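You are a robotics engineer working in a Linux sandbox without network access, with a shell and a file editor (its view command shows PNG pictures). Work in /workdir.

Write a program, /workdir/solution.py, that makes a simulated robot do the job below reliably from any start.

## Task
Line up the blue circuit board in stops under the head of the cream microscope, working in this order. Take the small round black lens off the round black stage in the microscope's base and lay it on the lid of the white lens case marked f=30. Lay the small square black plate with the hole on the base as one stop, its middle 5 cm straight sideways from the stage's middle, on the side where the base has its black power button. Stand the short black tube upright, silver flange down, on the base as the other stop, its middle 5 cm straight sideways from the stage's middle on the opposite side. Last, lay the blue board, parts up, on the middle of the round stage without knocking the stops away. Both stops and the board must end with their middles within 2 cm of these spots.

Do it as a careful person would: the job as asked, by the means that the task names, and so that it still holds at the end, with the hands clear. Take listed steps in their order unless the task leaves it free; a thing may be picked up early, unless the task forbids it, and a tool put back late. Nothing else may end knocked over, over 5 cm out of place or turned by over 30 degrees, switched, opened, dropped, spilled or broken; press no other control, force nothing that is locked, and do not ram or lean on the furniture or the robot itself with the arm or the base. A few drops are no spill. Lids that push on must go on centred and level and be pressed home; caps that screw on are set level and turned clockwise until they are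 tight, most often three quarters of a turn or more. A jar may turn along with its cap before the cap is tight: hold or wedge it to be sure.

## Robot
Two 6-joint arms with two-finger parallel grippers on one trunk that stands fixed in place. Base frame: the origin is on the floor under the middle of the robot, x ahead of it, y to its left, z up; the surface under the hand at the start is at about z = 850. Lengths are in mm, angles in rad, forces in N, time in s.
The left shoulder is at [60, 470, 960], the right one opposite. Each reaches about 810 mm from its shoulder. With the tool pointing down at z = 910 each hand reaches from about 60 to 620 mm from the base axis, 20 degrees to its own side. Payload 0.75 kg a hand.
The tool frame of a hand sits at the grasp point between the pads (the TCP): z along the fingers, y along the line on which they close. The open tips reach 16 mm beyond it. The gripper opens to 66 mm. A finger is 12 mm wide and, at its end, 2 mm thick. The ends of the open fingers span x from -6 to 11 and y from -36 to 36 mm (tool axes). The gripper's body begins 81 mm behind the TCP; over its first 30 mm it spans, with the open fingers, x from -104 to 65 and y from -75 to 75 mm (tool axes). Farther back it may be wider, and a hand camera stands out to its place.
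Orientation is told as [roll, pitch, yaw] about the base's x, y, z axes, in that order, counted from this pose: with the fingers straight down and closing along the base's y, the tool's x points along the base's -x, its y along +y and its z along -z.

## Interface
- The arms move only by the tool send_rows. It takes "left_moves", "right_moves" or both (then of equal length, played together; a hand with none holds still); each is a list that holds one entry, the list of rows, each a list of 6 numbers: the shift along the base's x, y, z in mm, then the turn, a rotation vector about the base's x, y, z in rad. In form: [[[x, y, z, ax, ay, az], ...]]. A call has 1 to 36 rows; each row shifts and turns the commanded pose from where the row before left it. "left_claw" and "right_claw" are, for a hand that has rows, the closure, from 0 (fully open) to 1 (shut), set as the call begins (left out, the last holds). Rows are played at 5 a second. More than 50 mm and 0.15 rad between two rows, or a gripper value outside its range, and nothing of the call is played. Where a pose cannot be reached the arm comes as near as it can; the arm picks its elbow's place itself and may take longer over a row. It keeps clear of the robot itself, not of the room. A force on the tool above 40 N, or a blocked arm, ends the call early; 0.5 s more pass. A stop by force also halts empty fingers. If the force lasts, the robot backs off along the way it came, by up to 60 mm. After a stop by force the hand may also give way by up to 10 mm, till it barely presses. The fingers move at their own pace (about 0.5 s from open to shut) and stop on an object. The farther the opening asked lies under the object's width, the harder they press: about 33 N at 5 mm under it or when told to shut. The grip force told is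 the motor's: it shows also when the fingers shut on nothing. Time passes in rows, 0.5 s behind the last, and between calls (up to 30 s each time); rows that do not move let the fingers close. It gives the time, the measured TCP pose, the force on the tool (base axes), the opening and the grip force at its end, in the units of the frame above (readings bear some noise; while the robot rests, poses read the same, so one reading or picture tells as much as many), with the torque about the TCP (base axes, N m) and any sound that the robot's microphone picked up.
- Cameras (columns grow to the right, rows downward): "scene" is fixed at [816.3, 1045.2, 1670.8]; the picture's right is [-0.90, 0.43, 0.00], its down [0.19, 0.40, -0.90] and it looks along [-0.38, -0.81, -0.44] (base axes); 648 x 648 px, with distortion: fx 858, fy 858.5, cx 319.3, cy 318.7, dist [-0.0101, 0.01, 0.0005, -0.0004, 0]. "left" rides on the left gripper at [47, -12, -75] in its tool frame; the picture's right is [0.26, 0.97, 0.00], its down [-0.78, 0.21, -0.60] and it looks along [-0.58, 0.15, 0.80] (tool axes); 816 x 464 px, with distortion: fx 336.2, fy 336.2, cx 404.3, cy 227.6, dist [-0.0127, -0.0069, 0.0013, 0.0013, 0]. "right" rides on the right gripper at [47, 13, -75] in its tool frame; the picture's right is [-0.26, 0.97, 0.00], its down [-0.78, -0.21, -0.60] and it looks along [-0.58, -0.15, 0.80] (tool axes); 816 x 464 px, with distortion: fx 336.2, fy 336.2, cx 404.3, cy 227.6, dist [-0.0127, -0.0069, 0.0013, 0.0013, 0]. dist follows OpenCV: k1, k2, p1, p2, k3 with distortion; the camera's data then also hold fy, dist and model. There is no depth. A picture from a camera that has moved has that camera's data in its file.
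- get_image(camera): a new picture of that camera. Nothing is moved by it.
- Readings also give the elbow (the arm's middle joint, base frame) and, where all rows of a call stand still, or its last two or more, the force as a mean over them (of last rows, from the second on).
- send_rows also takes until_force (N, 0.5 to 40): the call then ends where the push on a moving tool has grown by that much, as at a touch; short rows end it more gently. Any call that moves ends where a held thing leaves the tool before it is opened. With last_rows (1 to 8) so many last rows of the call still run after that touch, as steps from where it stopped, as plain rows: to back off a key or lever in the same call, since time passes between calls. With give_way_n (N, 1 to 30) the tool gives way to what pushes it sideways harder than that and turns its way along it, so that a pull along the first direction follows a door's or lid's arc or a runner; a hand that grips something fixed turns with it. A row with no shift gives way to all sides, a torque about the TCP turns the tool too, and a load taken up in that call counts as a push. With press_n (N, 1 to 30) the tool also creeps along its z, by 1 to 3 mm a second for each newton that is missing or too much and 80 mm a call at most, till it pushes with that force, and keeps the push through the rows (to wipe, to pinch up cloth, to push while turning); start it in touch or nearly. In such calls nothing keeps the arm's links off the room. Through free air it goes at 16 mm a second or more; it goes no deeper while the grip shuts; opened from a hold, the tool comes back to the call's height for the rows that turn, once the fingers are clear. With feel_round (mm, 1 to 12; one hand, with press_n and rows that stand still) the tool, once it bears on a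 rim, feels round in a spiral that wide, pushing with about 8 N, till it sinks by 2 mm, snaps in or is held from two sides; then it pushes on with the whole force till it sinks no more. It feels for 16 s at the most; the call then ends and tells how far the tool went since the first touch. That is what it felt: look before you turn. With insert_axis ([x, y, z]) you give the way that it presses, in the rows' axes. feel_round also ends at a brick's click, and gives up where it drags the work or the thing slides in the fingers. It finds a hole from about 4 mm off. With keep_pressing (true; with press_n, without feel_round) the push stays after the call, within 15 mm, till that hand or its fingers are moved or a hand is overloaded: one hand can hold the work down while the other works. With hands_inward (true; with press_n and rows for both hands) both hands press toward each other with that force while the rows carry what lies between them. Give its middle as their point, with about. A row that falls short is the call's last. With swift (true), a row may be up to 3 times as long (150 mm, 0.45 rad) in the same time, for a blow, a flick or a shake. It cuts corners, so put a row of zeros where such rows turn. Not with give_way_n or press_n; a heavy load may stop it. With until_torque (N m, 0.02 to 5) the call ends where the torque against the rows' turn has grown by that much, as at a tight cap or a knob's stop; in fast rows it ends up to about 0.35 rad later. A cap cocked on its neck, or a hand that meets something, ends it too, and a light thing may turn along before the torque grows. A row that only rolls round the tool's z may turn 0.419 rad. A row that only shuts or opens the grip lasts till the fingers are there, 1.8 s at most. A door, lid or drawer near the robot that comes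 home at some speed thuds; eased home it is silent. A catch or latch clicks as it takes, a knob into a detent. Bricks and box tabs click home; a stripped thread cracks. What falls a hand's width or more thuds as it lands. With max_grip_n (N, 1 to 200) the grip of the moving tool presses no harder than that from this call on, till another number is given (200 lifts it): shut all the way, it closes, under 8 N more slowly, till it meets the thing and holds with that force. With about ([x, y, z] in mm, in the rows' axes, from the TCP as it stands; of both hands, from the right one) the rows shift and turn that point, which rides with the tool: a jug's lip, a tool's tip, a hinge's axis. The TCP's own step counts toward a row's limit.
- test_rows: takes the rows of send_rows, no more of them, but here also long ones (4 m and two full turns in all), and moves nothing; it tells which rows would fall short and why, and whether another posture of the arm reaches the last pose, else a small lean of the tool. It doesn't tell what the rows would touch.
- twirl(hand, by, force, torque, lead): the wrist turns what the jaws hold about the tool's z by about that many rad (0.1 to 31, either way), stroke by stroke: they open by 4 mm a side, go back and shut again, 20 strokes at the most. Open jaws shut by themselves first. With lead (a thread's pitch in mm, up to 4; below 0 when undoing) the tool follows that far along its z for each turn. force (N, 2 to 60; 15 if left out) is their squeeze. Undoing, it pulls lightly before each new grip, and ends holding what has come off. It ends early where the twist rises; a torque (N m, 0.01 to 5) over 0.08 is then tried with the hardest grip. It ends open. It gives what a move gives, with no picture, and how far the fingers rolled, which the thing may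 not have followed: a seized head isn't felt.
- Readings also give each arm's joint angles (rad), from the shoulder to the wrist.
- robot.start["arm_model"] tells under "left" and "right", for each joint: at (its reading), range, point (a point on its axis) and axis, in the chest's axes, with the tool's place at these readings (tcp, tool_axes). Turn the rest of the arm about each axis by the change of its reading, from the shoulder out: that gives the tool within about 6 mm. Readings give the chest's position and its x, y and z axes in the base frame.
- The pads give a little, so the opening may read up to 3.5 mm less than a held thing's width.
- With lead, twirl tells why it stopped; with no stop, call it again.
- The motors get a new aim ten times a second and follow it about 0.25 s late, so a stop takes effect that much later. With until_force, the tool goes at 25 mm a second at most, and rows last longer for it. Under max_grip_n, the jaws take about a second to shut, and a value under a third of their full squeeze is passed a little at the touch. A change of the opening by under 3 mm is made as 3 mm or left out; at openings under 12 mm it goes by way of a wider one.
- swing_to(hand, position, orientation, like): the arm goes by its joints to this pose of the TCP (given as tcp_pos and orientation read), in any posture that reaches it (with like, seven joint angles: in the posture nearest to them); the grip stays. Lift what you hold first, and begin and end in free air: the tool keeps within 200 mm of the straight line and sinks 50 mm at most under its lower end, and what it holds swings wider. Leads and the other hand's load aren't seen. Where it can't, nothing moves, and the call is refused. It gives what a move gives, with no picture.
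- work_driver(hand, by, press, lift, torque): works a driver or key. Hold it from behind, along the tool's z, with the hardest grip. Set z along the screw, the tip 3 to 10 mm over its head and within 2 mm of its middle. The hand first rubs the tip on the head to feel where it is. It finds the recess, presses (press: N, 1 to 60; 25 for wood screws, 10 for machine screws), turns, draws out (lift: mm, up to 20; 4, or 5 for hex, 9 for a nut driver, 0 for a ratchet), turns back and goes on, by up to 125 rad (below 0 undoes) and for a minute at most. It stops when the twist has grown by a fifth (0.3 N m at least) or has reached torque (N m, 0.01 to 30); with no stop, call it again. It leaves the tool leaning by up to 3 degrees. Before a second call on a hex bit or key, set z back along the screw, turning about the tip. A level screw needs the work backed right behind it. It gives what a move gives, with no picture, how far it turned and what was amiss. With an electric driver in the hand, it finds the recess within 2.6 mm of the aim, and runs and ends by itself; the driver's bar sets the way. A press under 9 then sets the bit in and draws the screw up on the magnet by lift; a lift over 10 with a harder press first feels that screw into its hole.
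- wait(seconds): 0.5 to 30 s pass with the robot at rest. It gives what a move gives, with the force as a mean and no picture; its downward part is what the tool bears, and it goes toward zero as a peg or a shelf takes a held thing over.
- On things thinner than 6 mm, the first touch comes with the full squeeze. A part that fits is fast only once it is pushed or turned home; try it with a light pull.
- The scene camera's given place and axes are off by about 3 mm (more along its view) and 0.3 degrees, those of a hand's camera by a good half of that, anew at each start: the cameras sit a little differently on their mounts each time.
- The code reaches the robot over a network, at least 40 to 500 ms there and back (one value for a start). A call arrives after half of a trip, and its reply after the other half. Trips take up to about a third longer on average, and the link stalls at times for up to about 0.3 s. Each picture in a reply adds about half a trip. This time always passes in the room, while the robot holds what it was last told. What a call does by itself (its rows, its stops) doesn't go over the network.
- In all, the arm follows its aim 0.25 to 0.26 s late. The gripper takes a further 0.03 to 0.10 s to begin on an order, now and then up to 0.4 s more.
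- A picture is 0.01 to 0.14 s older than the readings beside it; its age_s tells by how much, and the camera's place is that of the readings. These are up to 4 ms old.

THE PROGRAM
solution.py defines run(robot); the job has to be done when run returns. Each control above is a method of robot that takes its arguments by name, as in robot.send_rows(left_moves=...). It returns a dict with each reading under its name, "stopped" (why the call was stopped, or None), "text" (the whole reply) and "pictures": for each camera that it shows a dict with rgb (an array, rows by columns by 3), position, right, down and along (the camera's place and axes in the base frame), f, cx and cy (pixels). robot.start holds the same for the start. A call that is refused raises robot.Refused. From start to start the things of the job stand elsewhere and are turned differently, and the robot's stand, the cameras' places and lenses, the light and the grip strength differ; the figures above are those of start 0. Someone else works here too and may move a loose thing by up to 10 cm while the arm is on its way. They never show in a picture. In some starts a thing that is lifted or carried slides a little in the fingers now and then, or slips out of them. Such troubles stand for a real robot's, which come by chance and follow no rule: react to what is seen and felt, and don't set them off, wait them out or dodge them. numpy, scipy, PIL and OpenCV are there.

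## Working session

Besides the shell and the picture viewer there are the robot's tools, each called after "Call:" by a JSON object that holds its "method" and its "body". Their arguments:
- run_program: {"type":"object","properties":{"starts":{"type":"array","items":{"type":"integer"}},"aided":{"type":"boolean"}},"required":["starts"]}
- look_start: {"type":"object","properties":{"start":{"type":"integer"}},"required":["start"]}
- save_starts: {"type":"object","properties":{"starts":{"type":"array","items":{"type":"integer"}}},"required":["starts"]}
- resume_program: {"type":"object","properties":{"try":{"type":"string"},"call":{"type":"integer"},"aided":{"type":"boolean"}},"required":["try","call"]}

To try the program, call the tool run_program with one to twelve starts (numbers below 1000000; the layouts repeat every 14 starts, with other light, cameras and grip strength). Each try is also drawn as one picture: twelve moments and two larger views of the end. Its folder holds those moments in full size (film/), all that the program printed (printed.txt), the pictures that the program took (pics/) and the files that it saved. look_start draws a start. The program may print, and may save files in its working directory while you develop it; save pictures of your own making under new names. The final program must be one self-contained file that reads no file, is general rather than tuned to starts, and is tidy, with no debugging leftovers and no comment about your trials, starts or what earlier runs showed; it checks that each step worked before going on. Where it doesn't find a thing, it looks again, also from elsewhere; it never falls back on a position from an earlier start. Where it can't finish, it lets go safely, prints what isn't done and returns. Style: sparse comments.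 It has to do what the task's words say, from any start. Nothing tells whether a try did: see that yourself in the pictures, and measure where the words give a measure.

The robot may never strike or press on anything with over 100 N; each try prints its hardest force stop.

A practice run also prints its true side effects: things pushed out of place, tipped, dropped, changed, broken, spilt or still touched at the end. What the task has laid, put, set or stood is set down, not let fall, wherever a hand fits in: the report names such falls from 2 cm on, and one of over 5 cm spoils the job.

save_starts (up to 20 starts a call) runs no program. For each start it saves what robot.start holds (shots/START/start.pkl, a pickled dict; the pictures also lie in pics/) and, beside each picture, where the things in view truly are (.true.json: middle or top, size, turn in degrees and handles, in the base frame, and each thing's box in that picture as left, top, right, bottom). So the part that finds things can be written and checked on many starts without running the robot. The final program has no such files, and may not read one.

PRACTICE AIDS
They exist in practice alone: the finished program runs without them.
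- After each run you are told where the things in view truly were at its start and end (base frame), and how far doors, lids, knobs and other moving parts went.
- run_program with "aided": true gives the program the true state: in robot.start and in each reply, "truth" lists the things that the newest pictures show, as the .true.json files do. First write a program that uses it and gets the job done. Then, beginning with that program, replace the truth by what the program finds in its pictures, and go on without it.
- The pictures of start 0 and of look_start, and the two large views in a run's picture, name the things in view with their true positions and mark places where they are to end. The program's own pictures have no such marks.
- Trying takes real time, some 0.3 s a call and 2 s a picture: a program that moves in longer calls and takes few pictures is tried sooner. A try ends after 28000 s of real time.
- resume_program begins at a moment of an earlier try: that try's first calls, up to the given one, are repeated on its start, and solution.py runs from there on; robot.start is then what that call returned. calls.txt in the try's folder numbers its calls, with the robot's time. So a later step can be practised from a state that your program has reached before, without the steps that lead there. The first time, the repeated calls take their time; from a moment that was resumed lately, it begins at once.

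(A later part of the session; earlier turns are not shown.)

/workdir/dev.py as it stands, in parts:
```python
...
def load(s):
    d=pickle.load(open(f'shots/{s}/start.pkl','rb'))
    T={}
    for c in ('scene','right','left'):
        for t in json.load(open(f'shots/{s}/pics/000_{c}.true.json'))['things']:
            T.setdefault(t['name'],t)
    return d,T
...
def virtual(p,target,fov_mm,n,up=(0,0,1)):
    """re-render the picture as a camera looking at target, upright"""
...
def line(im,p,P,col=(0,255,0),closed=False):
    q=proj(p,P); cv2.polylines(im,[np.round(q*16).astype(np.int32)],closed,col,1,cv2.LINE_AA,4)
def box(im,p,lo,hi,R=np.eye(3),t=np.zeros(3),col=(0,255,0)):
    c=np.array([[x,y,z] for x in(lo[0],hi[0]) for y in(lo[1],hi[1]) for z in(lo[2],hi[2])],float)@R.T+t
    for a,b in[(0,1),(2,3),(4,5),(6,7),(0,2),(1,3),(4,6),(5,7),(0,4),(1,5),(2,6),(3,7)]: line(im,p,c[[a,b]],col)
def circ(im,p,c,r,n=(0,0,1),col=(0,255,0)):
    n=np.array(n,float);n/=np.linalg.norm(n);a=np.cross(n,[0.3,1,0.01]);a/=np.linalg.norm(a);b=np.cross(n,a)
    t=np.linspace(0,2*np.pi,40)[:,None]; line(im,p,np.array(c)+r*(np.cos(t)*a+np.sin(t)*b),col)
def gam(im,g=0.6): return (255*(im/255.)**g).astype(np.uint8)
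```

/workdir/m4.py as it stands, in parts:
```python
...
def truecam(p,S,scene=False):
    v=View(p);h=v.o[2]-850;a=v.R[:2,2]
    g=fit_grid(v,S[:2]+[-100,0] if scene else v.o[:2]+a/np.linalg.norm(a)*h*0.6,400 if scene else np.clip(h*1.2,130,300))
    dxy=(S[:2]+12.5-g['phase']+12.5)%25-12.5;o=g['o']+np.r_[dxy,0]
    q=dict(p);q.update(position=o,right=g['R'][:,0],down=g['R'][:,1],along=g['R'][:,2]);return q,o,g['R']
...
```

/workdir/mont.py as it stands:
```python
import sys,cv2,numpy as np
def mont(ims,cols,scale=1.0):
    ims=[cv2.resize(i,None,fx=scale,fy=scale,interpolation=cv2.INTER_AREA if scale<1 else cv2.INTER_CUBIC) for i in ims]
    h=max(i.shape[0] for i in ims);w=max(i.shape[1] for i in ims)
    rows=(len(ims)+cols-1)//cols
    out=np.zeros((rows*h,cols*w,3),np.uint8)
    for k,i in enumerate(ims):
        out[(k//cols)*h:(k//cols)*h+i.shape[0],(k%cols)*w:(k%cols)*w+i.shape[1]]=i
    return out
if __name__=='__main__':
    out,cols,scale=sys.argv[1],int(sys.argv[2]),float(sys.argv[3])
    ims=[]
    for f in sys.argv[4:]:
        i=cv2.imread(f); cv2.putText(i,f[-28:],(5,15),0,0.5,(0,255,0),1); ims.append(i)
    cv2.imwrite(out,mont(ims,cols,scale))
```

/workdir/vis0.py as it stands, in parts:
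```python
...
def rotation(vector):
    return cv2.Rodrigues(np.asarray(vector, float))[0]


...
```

View /workdir/v/a.png

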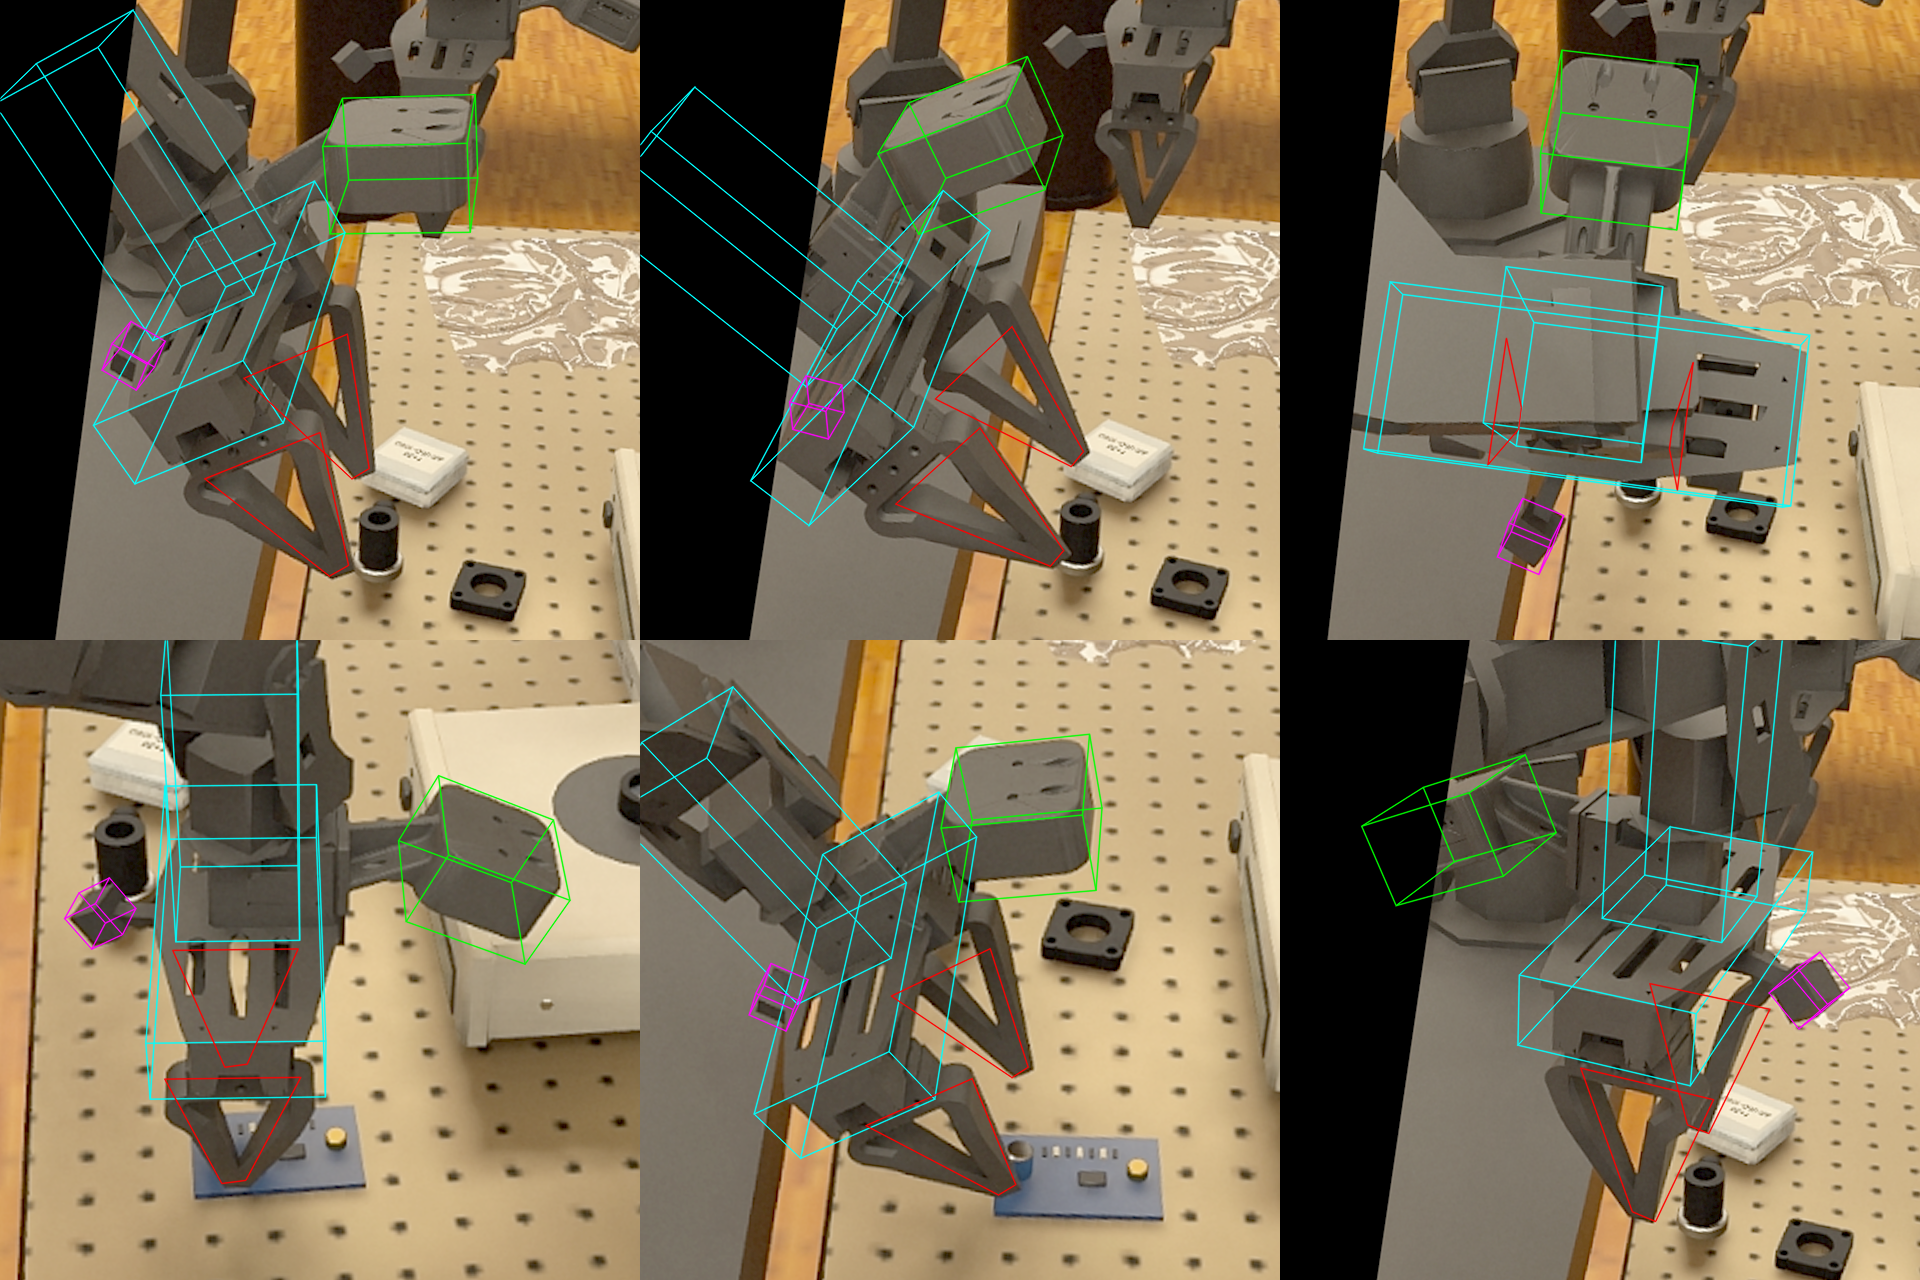

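```bash
cd /workdir; cat > m5.py <<'EOF'
from m4 import *
ims=[]
def scope(im,q,S):
    circ(im,q,S,44);circ(im,q,S+[0,0,113],23);circ(im,q,S+[0,0,152],23)
    o=np.array([[-30,-22],[-14,-38],[74,-38],[88,-22],[88,22],[74,38],[-14,38],[-30,22]])
    for z in(154,238): line(im,q,S+np.c_[o,np.full(8,z)],(255,255,0),True)
    for a in o: line(im,q,S+np.array([[*a,154],[*a,238]]),(255,255,0))
    box(im,q,[-100,-95,-62],[160,95,-1],t=S)
    box(im,q,[105,-25,0],[150,25,270],t=S)
    for y in(-30,30):
        a=np.array([8,y*.8,245]);b=np.array([-54,y,333]);line(im,q,S+np.array([a,b]));circ(im,q,S+b,17,b-a)
for s,c in [(9,'scene'),(11,'scene'),(8,'scene'),(0,'right'),(13,'left'),(2,'right')]:
    d,T=load(s); S=np.array(T['microscope stage']['top']);p,_,_=truecam(d['pictures'][c],S,c=='scene')
    im,q=virtual(p,S+[0,0,170 if c=='scene' else 120],380 if c=='scene' else 300,640);im=gam(im,.8);scope(im,q,S);ims.append(im)
cv2.imwrite('v/a.png',mont(ims,3))
EOF
python3 m5.py
```

```text
(no output)
```

View /workdir/v/a.png

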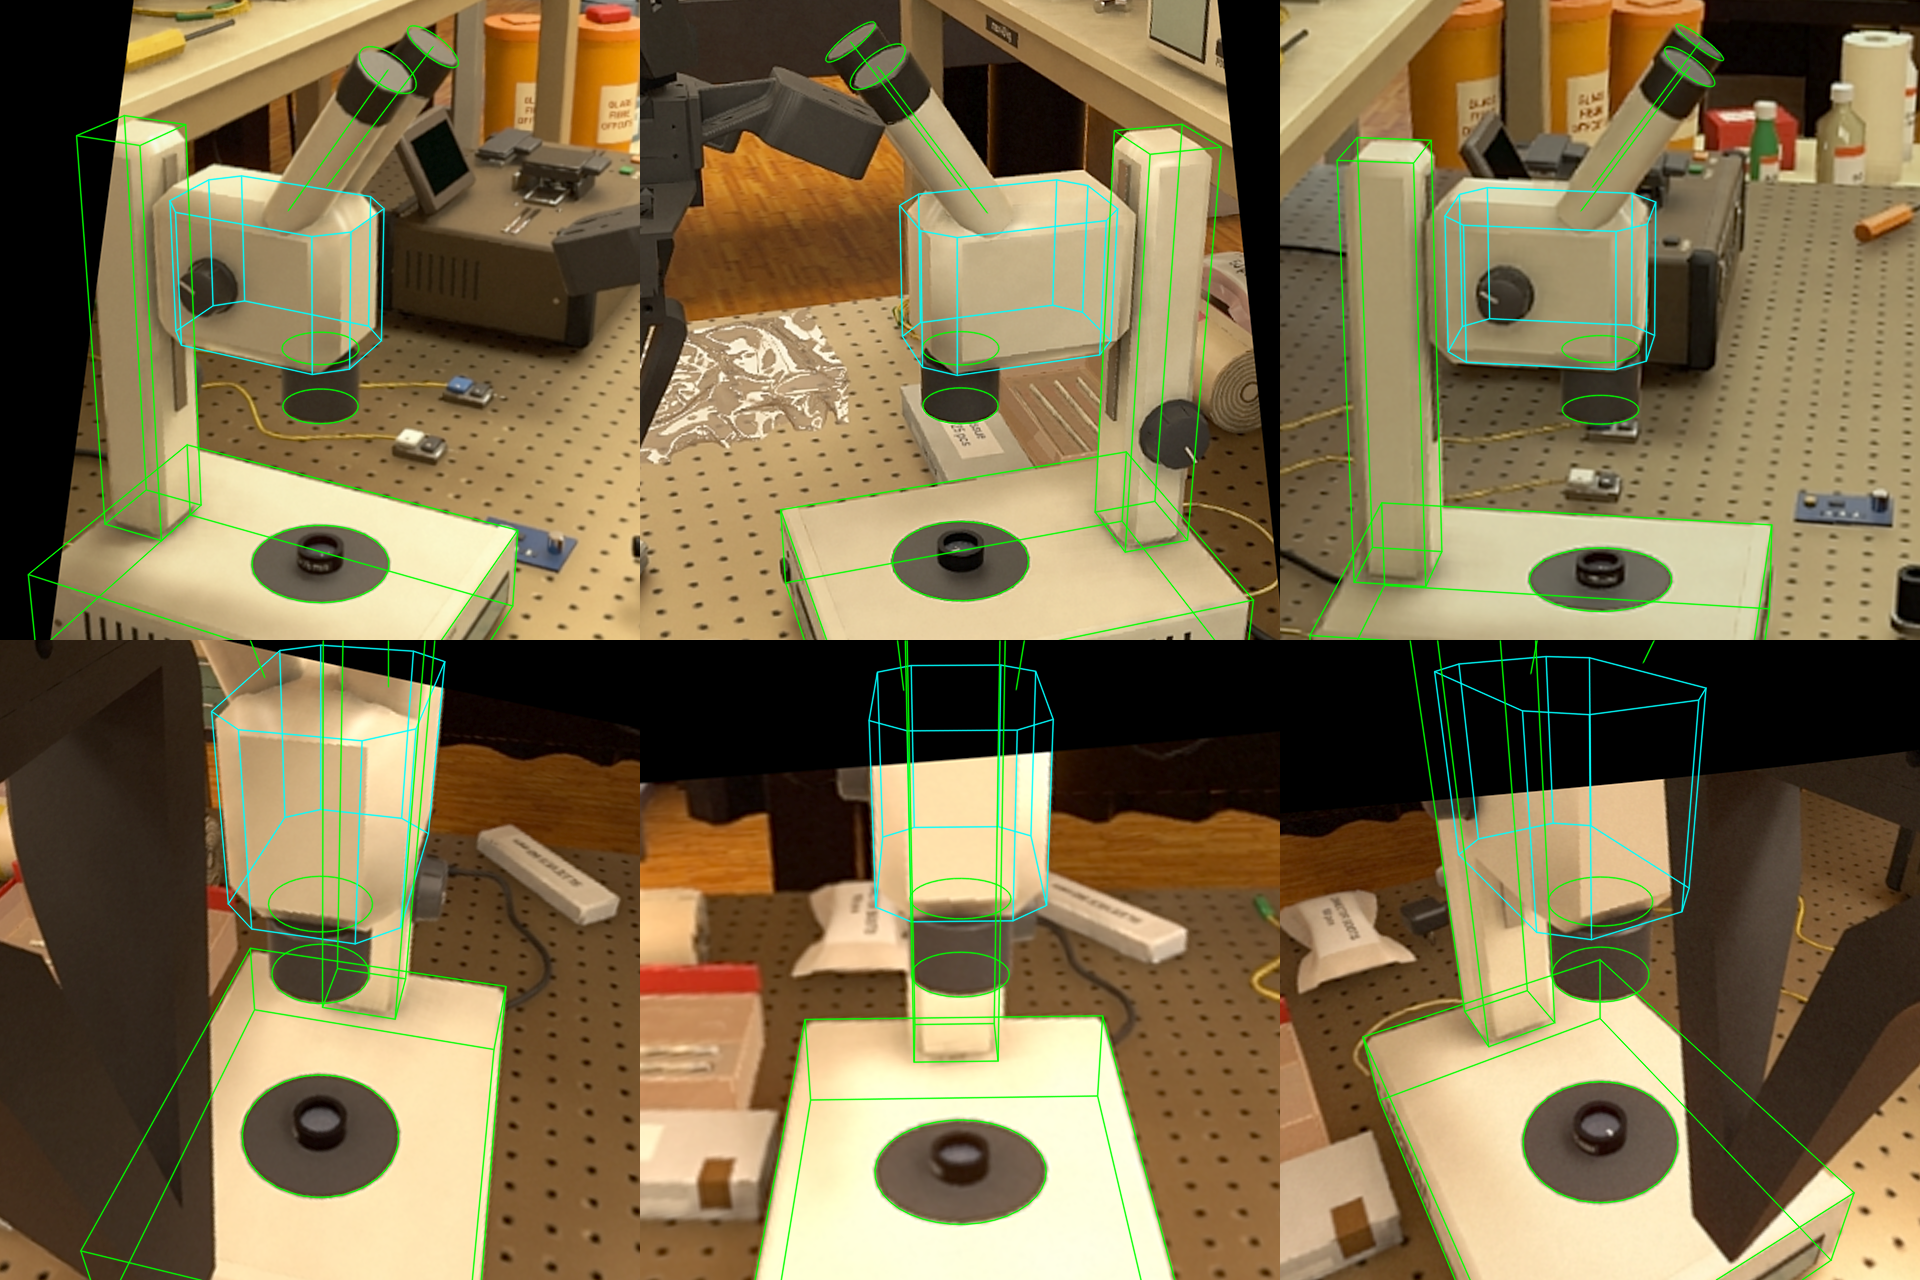

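```bash
cd /workdir; cat > m6.py <<'EOF'
from m4 import *
L=pickle.load(open('runs/003_start11/log.pkl','rb'));S=np.array([500,-50,912.])
def model(im,q,name,c,yaw):
    R=rotation([0,0,np.radians(yaw)]);t=np.array([c[0],c[1],850.]);P=lambda *a:t+R@np.array(a,float)
    if name=='photodiode board':
        box(im,q,[-35,-22.5,0],[35,22.5,2],R,t);circ(im,q,P(22,-3,2),5.5);circ(im,q,P(22,-3,17),5.5);circ(im,q,P(-24,0,6),4.5)
    if name=='post holder':
        for z,r in((0,15.5),(5,15.5),(5,12.5),(38,12.5),(38,6.4)):circ(im,q,P(-4.5,0,z),r)
        for x in(12,20):circ(im,q,P(x,0,28),7,R[:,0])
    if name=='cage plate':
        box(im,q,[-20,-20,0],[20,20,9],R,t);circ(im,q,P(0,0,9),12)
    if name=='lens case': box(im,q,[-27.5,-27.5,0],[27.5,27.5,21],R,t)
    if name=='mounted lens':
        for z,r in((62,14.5),(75,14.5),(75,10)):circ(im,q,P(0,0,z),r)
d,T=load(11);ims=[]
def add(pic,T,name,S,fov):
    p,_,_=truecam(pic,S);c=T[name]['centre'];im,q=virtual(p,c,fov,480);im=gam(im,.5);model(im,q,name,c,T[name]['yaw']);ims.append(im)
for i,n,f in[(10,'photodiode board',90),(12,'photodiode board',90),(15,'photodiode board',90),(16,'cage plate',70),(17,'post holder',70)]: add(L[i]['pictures']['right'],T,n,S,f)
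for s,c,n,f in[(7,'left','post holder',70),(9,'left','post holder',70),(2,'right','post holder',70),(5,'right','post holder',70),(7,'left','lens case',95),(4,'left','lens case',95),(10,'left','mounted lens',60)]:
    d,T=load(s);add(d['pictures'][c],T,n,np.array(T['microscope stage']['top']),f)
cv2.imwrite('v/a.png',mont(ims,4))
EOF
python3 m6.py
```

```text
(no output)
```

View /workdir/v/a.png

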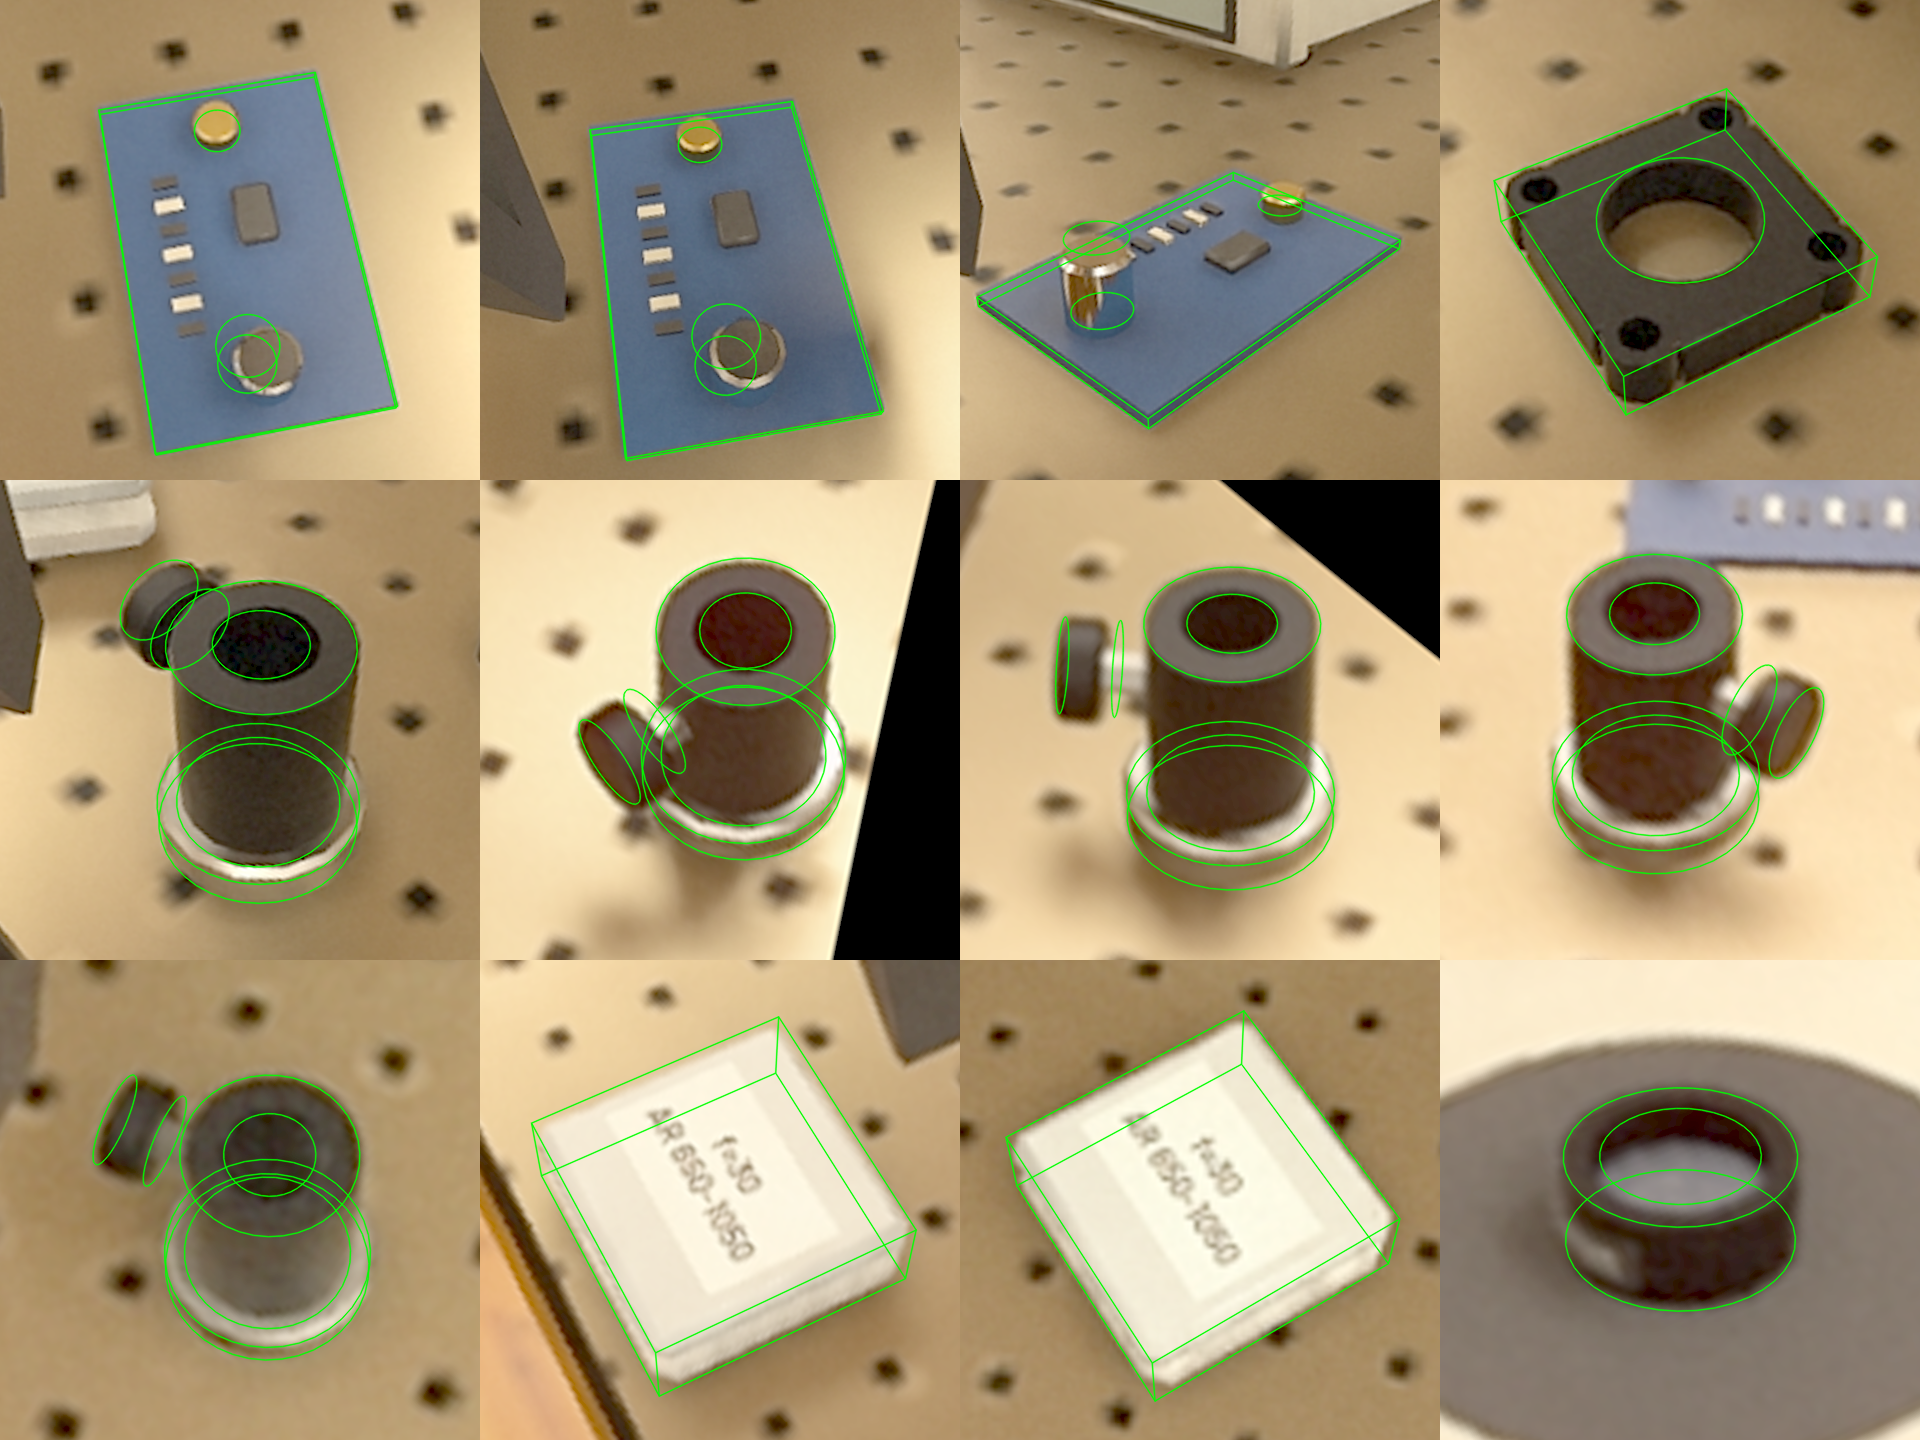

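```bash
mkdir -p /workdir/src; cd /workdir; cat > src/a_base.py <<'EOF'
"""Lines up the circuit board between two stops on the microscope's stage.

Lengths are in mm, in the base frame. The holes of the optical table tell where a hand's camera
truly is; that corrects the arm's readings and places the things that the camera sees.
"""
from dataclasses import dataclass, replace
from itertools import product

import cv2
import numpy as np
from scipy.ndimage import gaussian_filter1d, map_coordinates
from scipy.optimize import least_squares
from scipy.spatial import cKDTree
from scipy.spatial.transform import Rotation

TABLE = 850.0
DECK = TABLE + 62.0
HOLE_PITCH = 25.0
STAGE_RADIUS = 44.0
OPEN = 66.0
UP = np.array([0.0, 0.0, 1.0])


class Trouble(Exception):
    """A step did not work; it may be tried again."""


def rotation(vector):
    return cv2.Rodrigues(np.asarray(vector, float))[0]


def rotvec(R):
    return Rotation.from_matrix(R).as_rotvec()


def about(axis, angle):
    angle = np.asarray(angle, float)
    i, j = (axis + 1) % 3, (axis + 2) % 3
    R = np.zeros(angle.shape + (3, 3))
    R[..., axis, axis] = 1
    R[..., i, i] = R[..., j, j] = np.cos(angle)
    R[..., j, i] = np.sin(angle)
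    R[..., i, j] = -np.sin(angle)
    return R


def squared_up(R):
    u, _, vt = np.linalg.svd(R)
    return u @ vt


def wrap(value, period=2 * np.pi):
    return (value + period / 2) % period - period / 2


def heading(angle):
    return np.array([np.cos(angle), np.sin(angle), 0.0])


def corners(lo, hi):
    return np.array(list(product(*zip(lo, hi))), float)


def ring(radius, z, x=0.0, n=24):
    a = np.arange(n) * 2 * np.pi / n
    return np.c_[x + radius * np.cos(a), radius * np.sin(a), np.full(n, z)]

EOF
cat > src/b_kin.py <<'EOF'

# ---------------------------------------------------------------- arm and hand

UPPER_ARM, ELBOW_BEND, FOREARM, HAND = 305.94, 0.1974, 300.0, 199.7
LOWEST = np.array([-3.054, -1.815, 0.035, -3.054, 0.0, -3.054])
HIGHEST = np.array([3.054, 1.222, 3.107, 3.054, 2.199, 3.054])
SIDE = {"left": 1.0, "right": -1.0}
SHOULDER = {side: np.array([60.0, 470.0 * s, 960.0]) for side, s in SIDE.items()}
PAD = np.array([4.0, 0.0, 10.0])
TIPS = np.array([[9.1, 0.0, 15.6], [-0.4, 0.0, 13.9]])


def forward(side, q):
    """TCP, tool axes, wrist and elbow at the joint angles q (any leading shape)."""
    q = np.asarray(q, float)
    waist = about(2, q[..., 0])
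    elbow = SHOULDER[side] + UPPER_ARM * (waist @ about(1, q[..., 1] + ELBOW_BEND))[..., 2]
    forearm = waist @ about(1, q[..., 1] + q[..., 2])
    wrist = elbow + FOREARM * forearm[..., 2]
    R = forearm @ about(2, q[..., 3]) @ about(1, q[..., 4]) @ about(2, q[..., 5])
    return wrist + HAND * R[..., 2], R, wrist, elbow


def inverse(side, p, R):
    """Joint angles with the elbow up and the wrist bent one way; NaN where out of reach."""
    w = p - HAND * R[..., 2] - SHOULDER[side]
    cos = ((w * w).sum(-1) - UPPER_ARM ** 2 - FOREARM ** 2) / (2 * UPPER_ARM * FOREARM)
    bend = np.arccos(np.where(np.abs(cos) <= 1, cos, np.nan))
    waist = np.arctan2(w[..., 1], w[..., 0])
    lift = (np.arctan2(np.hypot(w[..., 0], w[..., 1]), w[..., 2])
            - np.arctan2(FOREARM * np.sin(bend), UPPER_ARM + FOREARM * np.cos(bend)))
    M = np.swapaxes(about(2, waist) @ about(1, lift + bend), -1, -2) @ R
    return np.stack([waist, lift - ELBOW_BEND, bend + ELBOW_BEND, np.arctan2(M[..., 1, 2], M[..., 0, 2]),
                     np.arccos(np.clip(M[..., 2, 2], -1, 1)), np.arctan2(M[..., 2, 1], -M[..., 2, 0])], -1)


def joint_room(q):
    """How far the joints are from their stops, a straight elbow and a straight wrist."""
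    room = np.minimum(q - LOWEST - [0, 0, 0.42, 0, 0.12, 0], HIGHEST - q).min(-1)
    return np.nan_to_num(room, nan=-1.0)


def attitude(azimuth, tilt):
    """Tool axes: camera on the side of the azimuth, fingers leaning that way by tilt."""
    return about(2, azimuth) @ about(1, -np.asarray(tilt)) @ np.diag([1.0, -1.0, -1.0])


def camera_mount(side):
    s = SIDE[side]
    axes = [[0.2561 * s, -0.7759, -0.5766], [0.9667, 0.2056 * s, 0.1527 * s], [0.0, -0.5965, 0.8026]]
    return np.array([47.15, -12.43 * s, -75.45]), squared_up(np.array(axes))


def finger(width):
    """Points on the finger at +y, in tool axes."""
    return np.array([[9, 0, 15.6], [-0.4, 0, 14], [9, 2, 15.6], [-0.4, 2, 14], [13, 0, 2], [-5, 0, 2], [13, 8, 2],
                     [-5, 8, 2], [18, 1, -12], [-10, 1, -12], [18, 14, -12], [-10, 14, -12], [24, 2, -28],
                     [-17, 2, -28], [24, 21, -28], [-17, 21, -28], [33, 5, -48], [-27, 5, -48], [33, 28, -48],
                     [-27, 28, -48]]) + [0, width / 2, 0]


def hand_body(side):
    """Balls (x, y, z, radius in tool axes) that outline the gripper's body and what is mounted on it."""
    place, axes = camera_mount(side)
    camera = corners([-8, -8, -17], [8, 8, -1]) @ axes.T + place
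    block = np.array(list(product([-23, 0, 23], [-23.5, 0, 23.5], [-14, 14]))) @ about(1, 0.436).T + [-87.5, 0, -113.5]
    rail = [(x * (1 if abs(y) < 60 else 0.72), y, z) for x, y, z in product([-30, 30], range(-75, 76, 25), [-72, -98])]
    sharp = np.vstack([camera, block, rail])
    return np.vstack([np.c_[sharp, np.zeros(len(sharp))],
                      [[-48, 0, -110, 18], [0, 0, -120, 34], [0, 0, -155, 40], [0, 0, -195, 44]]])


HAND_BODY = {side: hand_body(side) for side in SIDE}


def arm_balls(side, q, width):
    """Balls round the fingers (the first 40), the hand and the arm: centres (..., n, 3) and radii."""
    p, R, wrist, elbow = forward(side, q)
    one = finger(width)
    hand = np.vstack([one, one * [1, -1, 1], HAND_BODY[side][:, :3]])
    t = np.linspace(0.15, 1, 7)[:, None]
    parts = [p[..., None, :] + hand @ np.swapaxes(R, -1, -2),
             wrist[..., None, :] * (1 - t) + elbow[..., None, :] * t]
    return np.concatenate(parts, -2), np.r_[np.zeros(40), HAND_BODY[side][:, 3], np.full(7, 42.0)]

EOF
cat > src/e_room.py <<'EOF'

# ---------------------------------------------------------------- clearances

def box_gap(P, lo, hi):
    d = np.maximum(np.asarray(lo) - P, P - np.asarray(hi))
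    return np.linalg.norm(np.maximum(d, 0), axis=-1) + np.minimum(d.max(-1), 0)


def post_gap(P, centre, radius, bottom, top):
    a = np.hypot(P[..., 0] - centre[0], P[..., 1] - centre[1]) - radius
    b = np.maximum(bottom - P[..., 2], P[..., 2] - top)
    return np.hypot(np.maximum(a, 0), np.maximum(b, 0)) + np.minimum(np.maximum(a, b), 0)


def rod_gap(P, a, b, radius):
    a, b = np.asarray(a, float), np.asarray(b, float)
    t = np.clip((P - a) @ (b - a) / ((b - a) @ (b - a)), 0, 1)
    return np.linalg.norm(P - a - t[..., None] * (b - a), axis=-1) - radius


def floor_gap(P, stage):
    """Distance from what things stand on: the table and the microscope's base."""
    return np.minimum(P[..., 2] - TABLE, box_gap(P - stage, (-102, -95, -80), (160, 95, 0)))


def fixture_gap(P, stage):
    """Distance from the microscope's upper parts, the gear and shelves beside it and the arms' pedestals."""
    L = P - stage
    gaps = [post_gap(L, (0, 0), 23, 113, 170),
            box_gap(L, (-27, -37, 157), (100, 37, 253)),
            box_gap(L, (30, -52, 175), (70, 52, 220)),
            box_gap(L, (102, -48, 0), (155, 30, 272)),
            box_gap(L, (-108, 55, -50), (-100, 85, -18)),
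            rod_gap(np.concatenate([L[..., :1], np.abs(L[..., 1:2]), L[..., 2:]], -1), (8, 24, 245), (-54, 30, 333), 21),
            box_gap(L, (36, 100, -80), (125, 320, -32)),
            box_gap(L, (120, 100, -80), (400, 420, 10)),
            box_gap(L, (10, -400, -80), (70, -240, -44)),
            box_gap(L, (-35, -850, -80), (300, -495, 150)),
            box_gap(L, (190, -2000, 60), (600, 2000, 900))]
    gaps += [post_gap(P, shoulder, 85, 700, 985) for shoulder in SHOULDER.values()]
    return np.min(gaps, 0)

EOF
cat src/a_base.py src/b_kin.py src/e_room.py > lib.py
cat > p1.py <<'EOF'
from lib import *
from dev import load
np.set_printoptions(precision=2,suppress=True,linewidth=200)
def ev(side,G,z0,tilt,S,w,tipgap):
    az=np.radians(np.arange(-180,180,10));R=attitude(az,np.radians(tilt))
    p=np.r_[G,0]-R@PAD;p[:,2]=z0+tipgap-(TIPS@R[0].T)[:,2].min()
    q=inverse(side,p,R);jr=joint_room(q);P,r=arm_balls(side,np.nan_to_num(q),w)
    g=np.minimum((fixture_gap(P,S)-r).min(1),(floor_gap(P,S)-r)[:,40:].min(1))
    o=''
    for j,c,qq in zip(jr,g,q):
        o+='.' if j<0.1 else '-' if c<4 else (str(min(9,int(c//2))) if qq[5]>0 else 'abcdefghij'[min(9,int(c//2))])
    return o
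import sys
for s in range(14):
    d,T=load(s);S=np.array(T['microscope stage']['top']);print('--',s,S,{round(T[n]['foot_top_z'][0]) for n in('lens case','cage plate')})
    c=lambda n:np.array(T[n]['centre'][:2])
    for side in SIDE:
        if np.linalg.norm(S-SHOULDER[side])>760: continue
        for n,a,za,b,zb,tilt,tg in[('lens',S[:2],DECK,c('lens case'),871,50,3),('plate',c('cage plate'),850,S[:2]+[0,54],DECK,40,2),('tube',c('post holder'),850,S[:2]+[0,-54],DECK,44,15),('board',c('photodiode board')+[-22,0],850,S[:2]+[-22,0],DECK,41,5)]:
            print(side[0],'%-5s'%n,ev(side,a,za,tilt,S,50,tg),ev(side,b,zb,tilt,S,50,tg))
EOF
python3 p1.py
```

```text
-- 0 [ 550. -300.  912.] {850}
r lens  ..........fffeeffff...44555552-..... ..............ggggge-...-------.....
r plate ---88iiiiiiiiiiiiiiiii..888888885--- ...........jjjjjjhfd-----------.....
r tube  -----fjjjjjjjjjjjjjjj.9999999999---- ........-------dhijj99999999998.....
r board iiiigdciiiiiiiii..88888888888888888i ........efgghhhiihhh.5432--------...
-- 1 [ 600. -350.  912.] {850}
r lens  ..........fffeeffff..54455555....... ..........gggggggggggg..666666---666
r plate ----------cdehiiiii...888----------- ...........jjjjjjhfd.--------.......
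r tube  ....-----------cj..99999999997---... .........------dhij9999999999.......
r board iiii---fiiiiiiii..88888888888888888i .........fgghhhiihhh65432-----......
-- 2 [ 500. -550.  912.] {850}
r lens  ....---ffffffeef...55544555552-..... -....gggggggggggggggg66662----------
r plate -------iiiiiiiiiii...--------------- ...-dfjjjjjjjjjjjh53-------------...
r tube  jjj----hjjjjj..99999999999999999jjjj ....-----------d..999999999999......
r board iiiiiiiiiii...8888888888888888iiiiii ..----cdefgghhhii.7765432--------...
-- 3 [ 550. -100.  912.] {850}
l lens  .................................... ......-cggggg..66666--..............
l plate iiiiiiiiiiii...8888888888888.......i ............j.99....................
l tube  .....----gjj.999999................. ....................................
l board .................................... ....................................
r lens  ...............fffffff.4555552...... ...................g---.----........
r plate ..................iiiiii.88888-..... .................hfd--.-----........
r tube  -..........jjjjjjjjjjj...996-------- .............--dhijjj.99999999......
r board 888iiihhiiiiiiiiiiii..88888888888888 ...............iihhhgf.32-----......
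-- 4 [550. 100. 912.] {850}
l lens  .......ffffffe.5555555.............. ...--eggggggggggg66666666------.....
l plate ---------gii...888888888888........- .......jjjjjjjj.9999422-............
l tube  ----jjjjjjjj..99999999999999999ji--- .........-----.-2479................
l board ......-------4888888................ .......-----cd.5677788..............
r lens  .................................... ....................................
r plate ..................iiiiii.887---..... ....................................
r tube  ...................jjjjjj.999999.... ....................jjj.99..........
r board ..............iiiiiiiii.888888855... ....................................
-- 5 [ 600. -250.  912.] {850}
r lens  ............feefffff..4455555....... ..............gggggggg...6664---....
r plate .........egiiiiiiiiii...85---------- ..............jjjhfd-.-------.......
r tube  --------gjjjjjjjjjjj..99999992------ ...........----dhijj999999999.......
r board fffgiiiiiiiiiiii...8888888888888855f ............hhhiihhh.5432-----......
-- 6 [ 700. -550.  912.] {850}
r lens  ...........ffeefff555544............ ......gggggggggggg..6666663-----....
r plate 88iiiiiiiiiiiiiiiii..88888888885---8 ............jjjjjh.3----............
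r tube  ----fjjjjjjjjjjjj..9999999999993---- ............---dh.99999.............
r board ii-deiiiiiiiii...88888888888888..... ...........ghhhii.7765432...........
-- 7 [550.   0. 912.] {850}
l lens  .........ffffe45555................. gggggggggggggg666666666666666666gggg
l plate .----iiiiii...8888888888............ .........jjjjj.99999................
l tube  ....-hjjjjj.99999999................ ...........--.--....................
l board .................................... .........---c.45677.................
r lens  ..................ffffe45555........ .......................gg.66........
r plate ..............iiiiiiiiii.8888883---. ......................-.-...........
r tube  --........jjjjjjjjjjjjj...999999993- ................hijjjj.999999.......
r board ..........------iiiii..8888885----.. ..................hhgfe.2---........
-- 8 [ 600. -450.  912.] {850}
r lens  .........ffffeefff..554455555....... 66666ggggggggggggggggg.6666666666666
r plate ------iiiiiiiiiii...888888888888---- .........jjjjjjjjhf.---------.......
r tube  --------ejjjjjjjj.9999999999999----- ........-------dhi9999999999........
r board ffiiig-cfiiiii...888888888888888..gf ........efgghhhiih.765432-----......
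-- 9 [550.   0. 912.] {850}
l lens  .........ffffe45555................. ..--cggggggggg.666666664----........
l plate ---gggiiiiii..8888888888888........- .........jjjjj.99999................
l tube  .........cjj.99..................... ...........--.--....................
l board .................................... .........---c.45677.................
r lens  ..................ffffe45555........ ....................................
r plate .................iiiiiiii888886--... ......................-.-...........
r tube  27-....-hcjjjjjjjjjjjj..999999999997 ................hijjjj.999999.......
r board .........-----eiiiiii...8888886----. ..................hhgfe.2---........
-- 10 [600. 150. 912.] {850}
l lens  .........ffffee.555555.............. gggggggggggggggg.6666666666666----6g
l plate ....--------hi888888888............. ........jjjjjjj.9999422.............
l tube  .........-----.--599................ ..........------24799...............
l board ............f.8..................... ........----cde.6777887.............
-- 11 [500. -50. 912.] {850}
l lens  .........ffff.4555.................. gggggggggggg.6666666666666........--
l plate ...-------hi8888888888.............. ........jjjjj.999999................
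l tube  ---cjjjjjj...9999999999............. ...........--.-.....................
l board ........iii.888..................... ........----c.4567..................
r lens  ...............fffffff..555552...... .................ggggggg...6666---..
r plate ............iiiiiiiiiii...6--------- .................hfd---.-----.......
r tube  -............jjjjjjjjjjj..999996---- ..............-dhijjjj.99999998.....
r board 5------eiiiiiiiiiiiiii...88888888846 ...............iihhhgfe32------.....
-- 12 [550. 600. 912.] {850}
l lens  .........ffffeeffff..544555552-..... 6........gggggggggggggg.666666----66
l plate -.......iiiiiiiiiiiii...------------ ..........jjjjjjjjjj.22---------....
l tube  2-------fjjjjjjjjj.99999999999999--4 .......---------ceh.99999999998.....
l board iii--ciiiiiiiiie..48888888888888888i .......-----cdefghhh88777665432--...
-- 13 [700. 350. 912.] {850}
l lens  ...........ffeeff.555544............ ......gggggggggggg.6666666-----.....
l plate ---cgghiiiiiiiii...888888888885----- ............jjjjj.99422-............
l tube  ..---djjjjjjjj..99999999999......... ............----c47999..............
l board .........--eeee.888888.............. ...........-cdefg.778877............
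```

```bash
cd /workdir; cat lib.py - > solution.py <<'EOF'
import pickle
R0=np.diag([-1.,1,-1])
def readq(o,side):
    return inverse(side,np.array(o[side+'_tcp_pos']),Rotation.from_euler('xyz',o[side+'_orientation']).as_matrix()@R0)
class A:
    def __init__(s,robot,side): s.r=robot;s.side=side;s.c=readq(robot.start,side);s.log=[]
    def go(s,q,rest=2,step=25,tag='',pic=False):
        P,R,_,_=forward(s.side,np.linspace(s.c,q,60))
        n=int(max(1,np.ceil(np.linalg.norm(np.diff(P,axis=0),axis=1).max()*59/step),np.ceil(abs(q-s.c).max()/0.1),np.ceil(max(np.linalg.norm(rotvec(b@a.T)) for a,b in zip(R,R[1:]))*59/0.13)))
        P,R,_,_=forward(s.side,np.linspace(s.c,q,n+1))
        rows=[list(np.r_[P[i+1]-P[i],rotvec(R[i+1]@R[i].T)]) for i in range(n)]+[[0]*6]*rest
        while rows:
            o=s.r.send_rows(**{s.side+'_moves':[rows[:36]]});rows=rows[36:]
            if o['stopped']: print(o['stopped'])
        rec=dict(tag=tag,c0=s.c,c=q,q=readq(o,s.side),j=o[s.side+'_joint angles'],F=o[s.side+'_contact_force'],M=o[s.side+'_moment'],t=o['time'],n=n,rest=rest)
        s.c=q
        if pic: rec['pic']=s.r.get_image(camera=s.side)['pictures'][s.side]
        s.log.append(rec)
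def run(robot):
    rng=np.random.default_rng(int(abs(robot.start['right_tcp_pos'][0]*10)))
    T={t['name']:t for t in robot.start['truth']} if isinstance(robot.start['truth'],list) else {t['name']:t for t in robot.start['truth']['things']}
    S=np.array(T['microscope stage']['top'])
    arms={s:A(robot,s) for s in SIDE}
    for s,a in arms.items(): a.go(np.array([0,-0.45,1.7,0,1.85,0]),tag='park')
    side='left' if S[1]>=0 else 'right';a=arms[side];k=0
    for _ in range(5000):
        p=S+[rng.uniform(-260,-60),rng.uniform(-250,250),rng.uniform(10,110)]
        q=inverse(side,p,attitude(rng.uniform(-1.2,1.2),rng.uniform(.3,.9)))
        if joint_room(q)<0.2: continue
        P,r=arm_balls(side,np.linspace(a.c,q,50),66)
        if (fixture_gap(P,S)-r).min()<40 or (floor_gap(P,S)-r).min()<30 or (P[...,2]-r).min()<915: continue
        a.go(q,tag='big',pic=True);k+=1
        a.go(q,tag='wait',rest=3)
        for j in range(7):
            p,R,_,_=forward(side,q);q2=inverse(side,p+rng.normal(size=3)*rng.choice([2,5]),rotation(rng.normal(size=3)*0.012)@R)
            if joint_room(q2)>0.1:a.go(q2,tag='small',rest=int(rng.choice([0,2])),pic=j==6)
        if k==14:break
    pickle.dump(dict(S=S,side=side,log=a.log,start=robot.start),open('log.pkl','wb'))
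EOF
```

```text
(no output)
```

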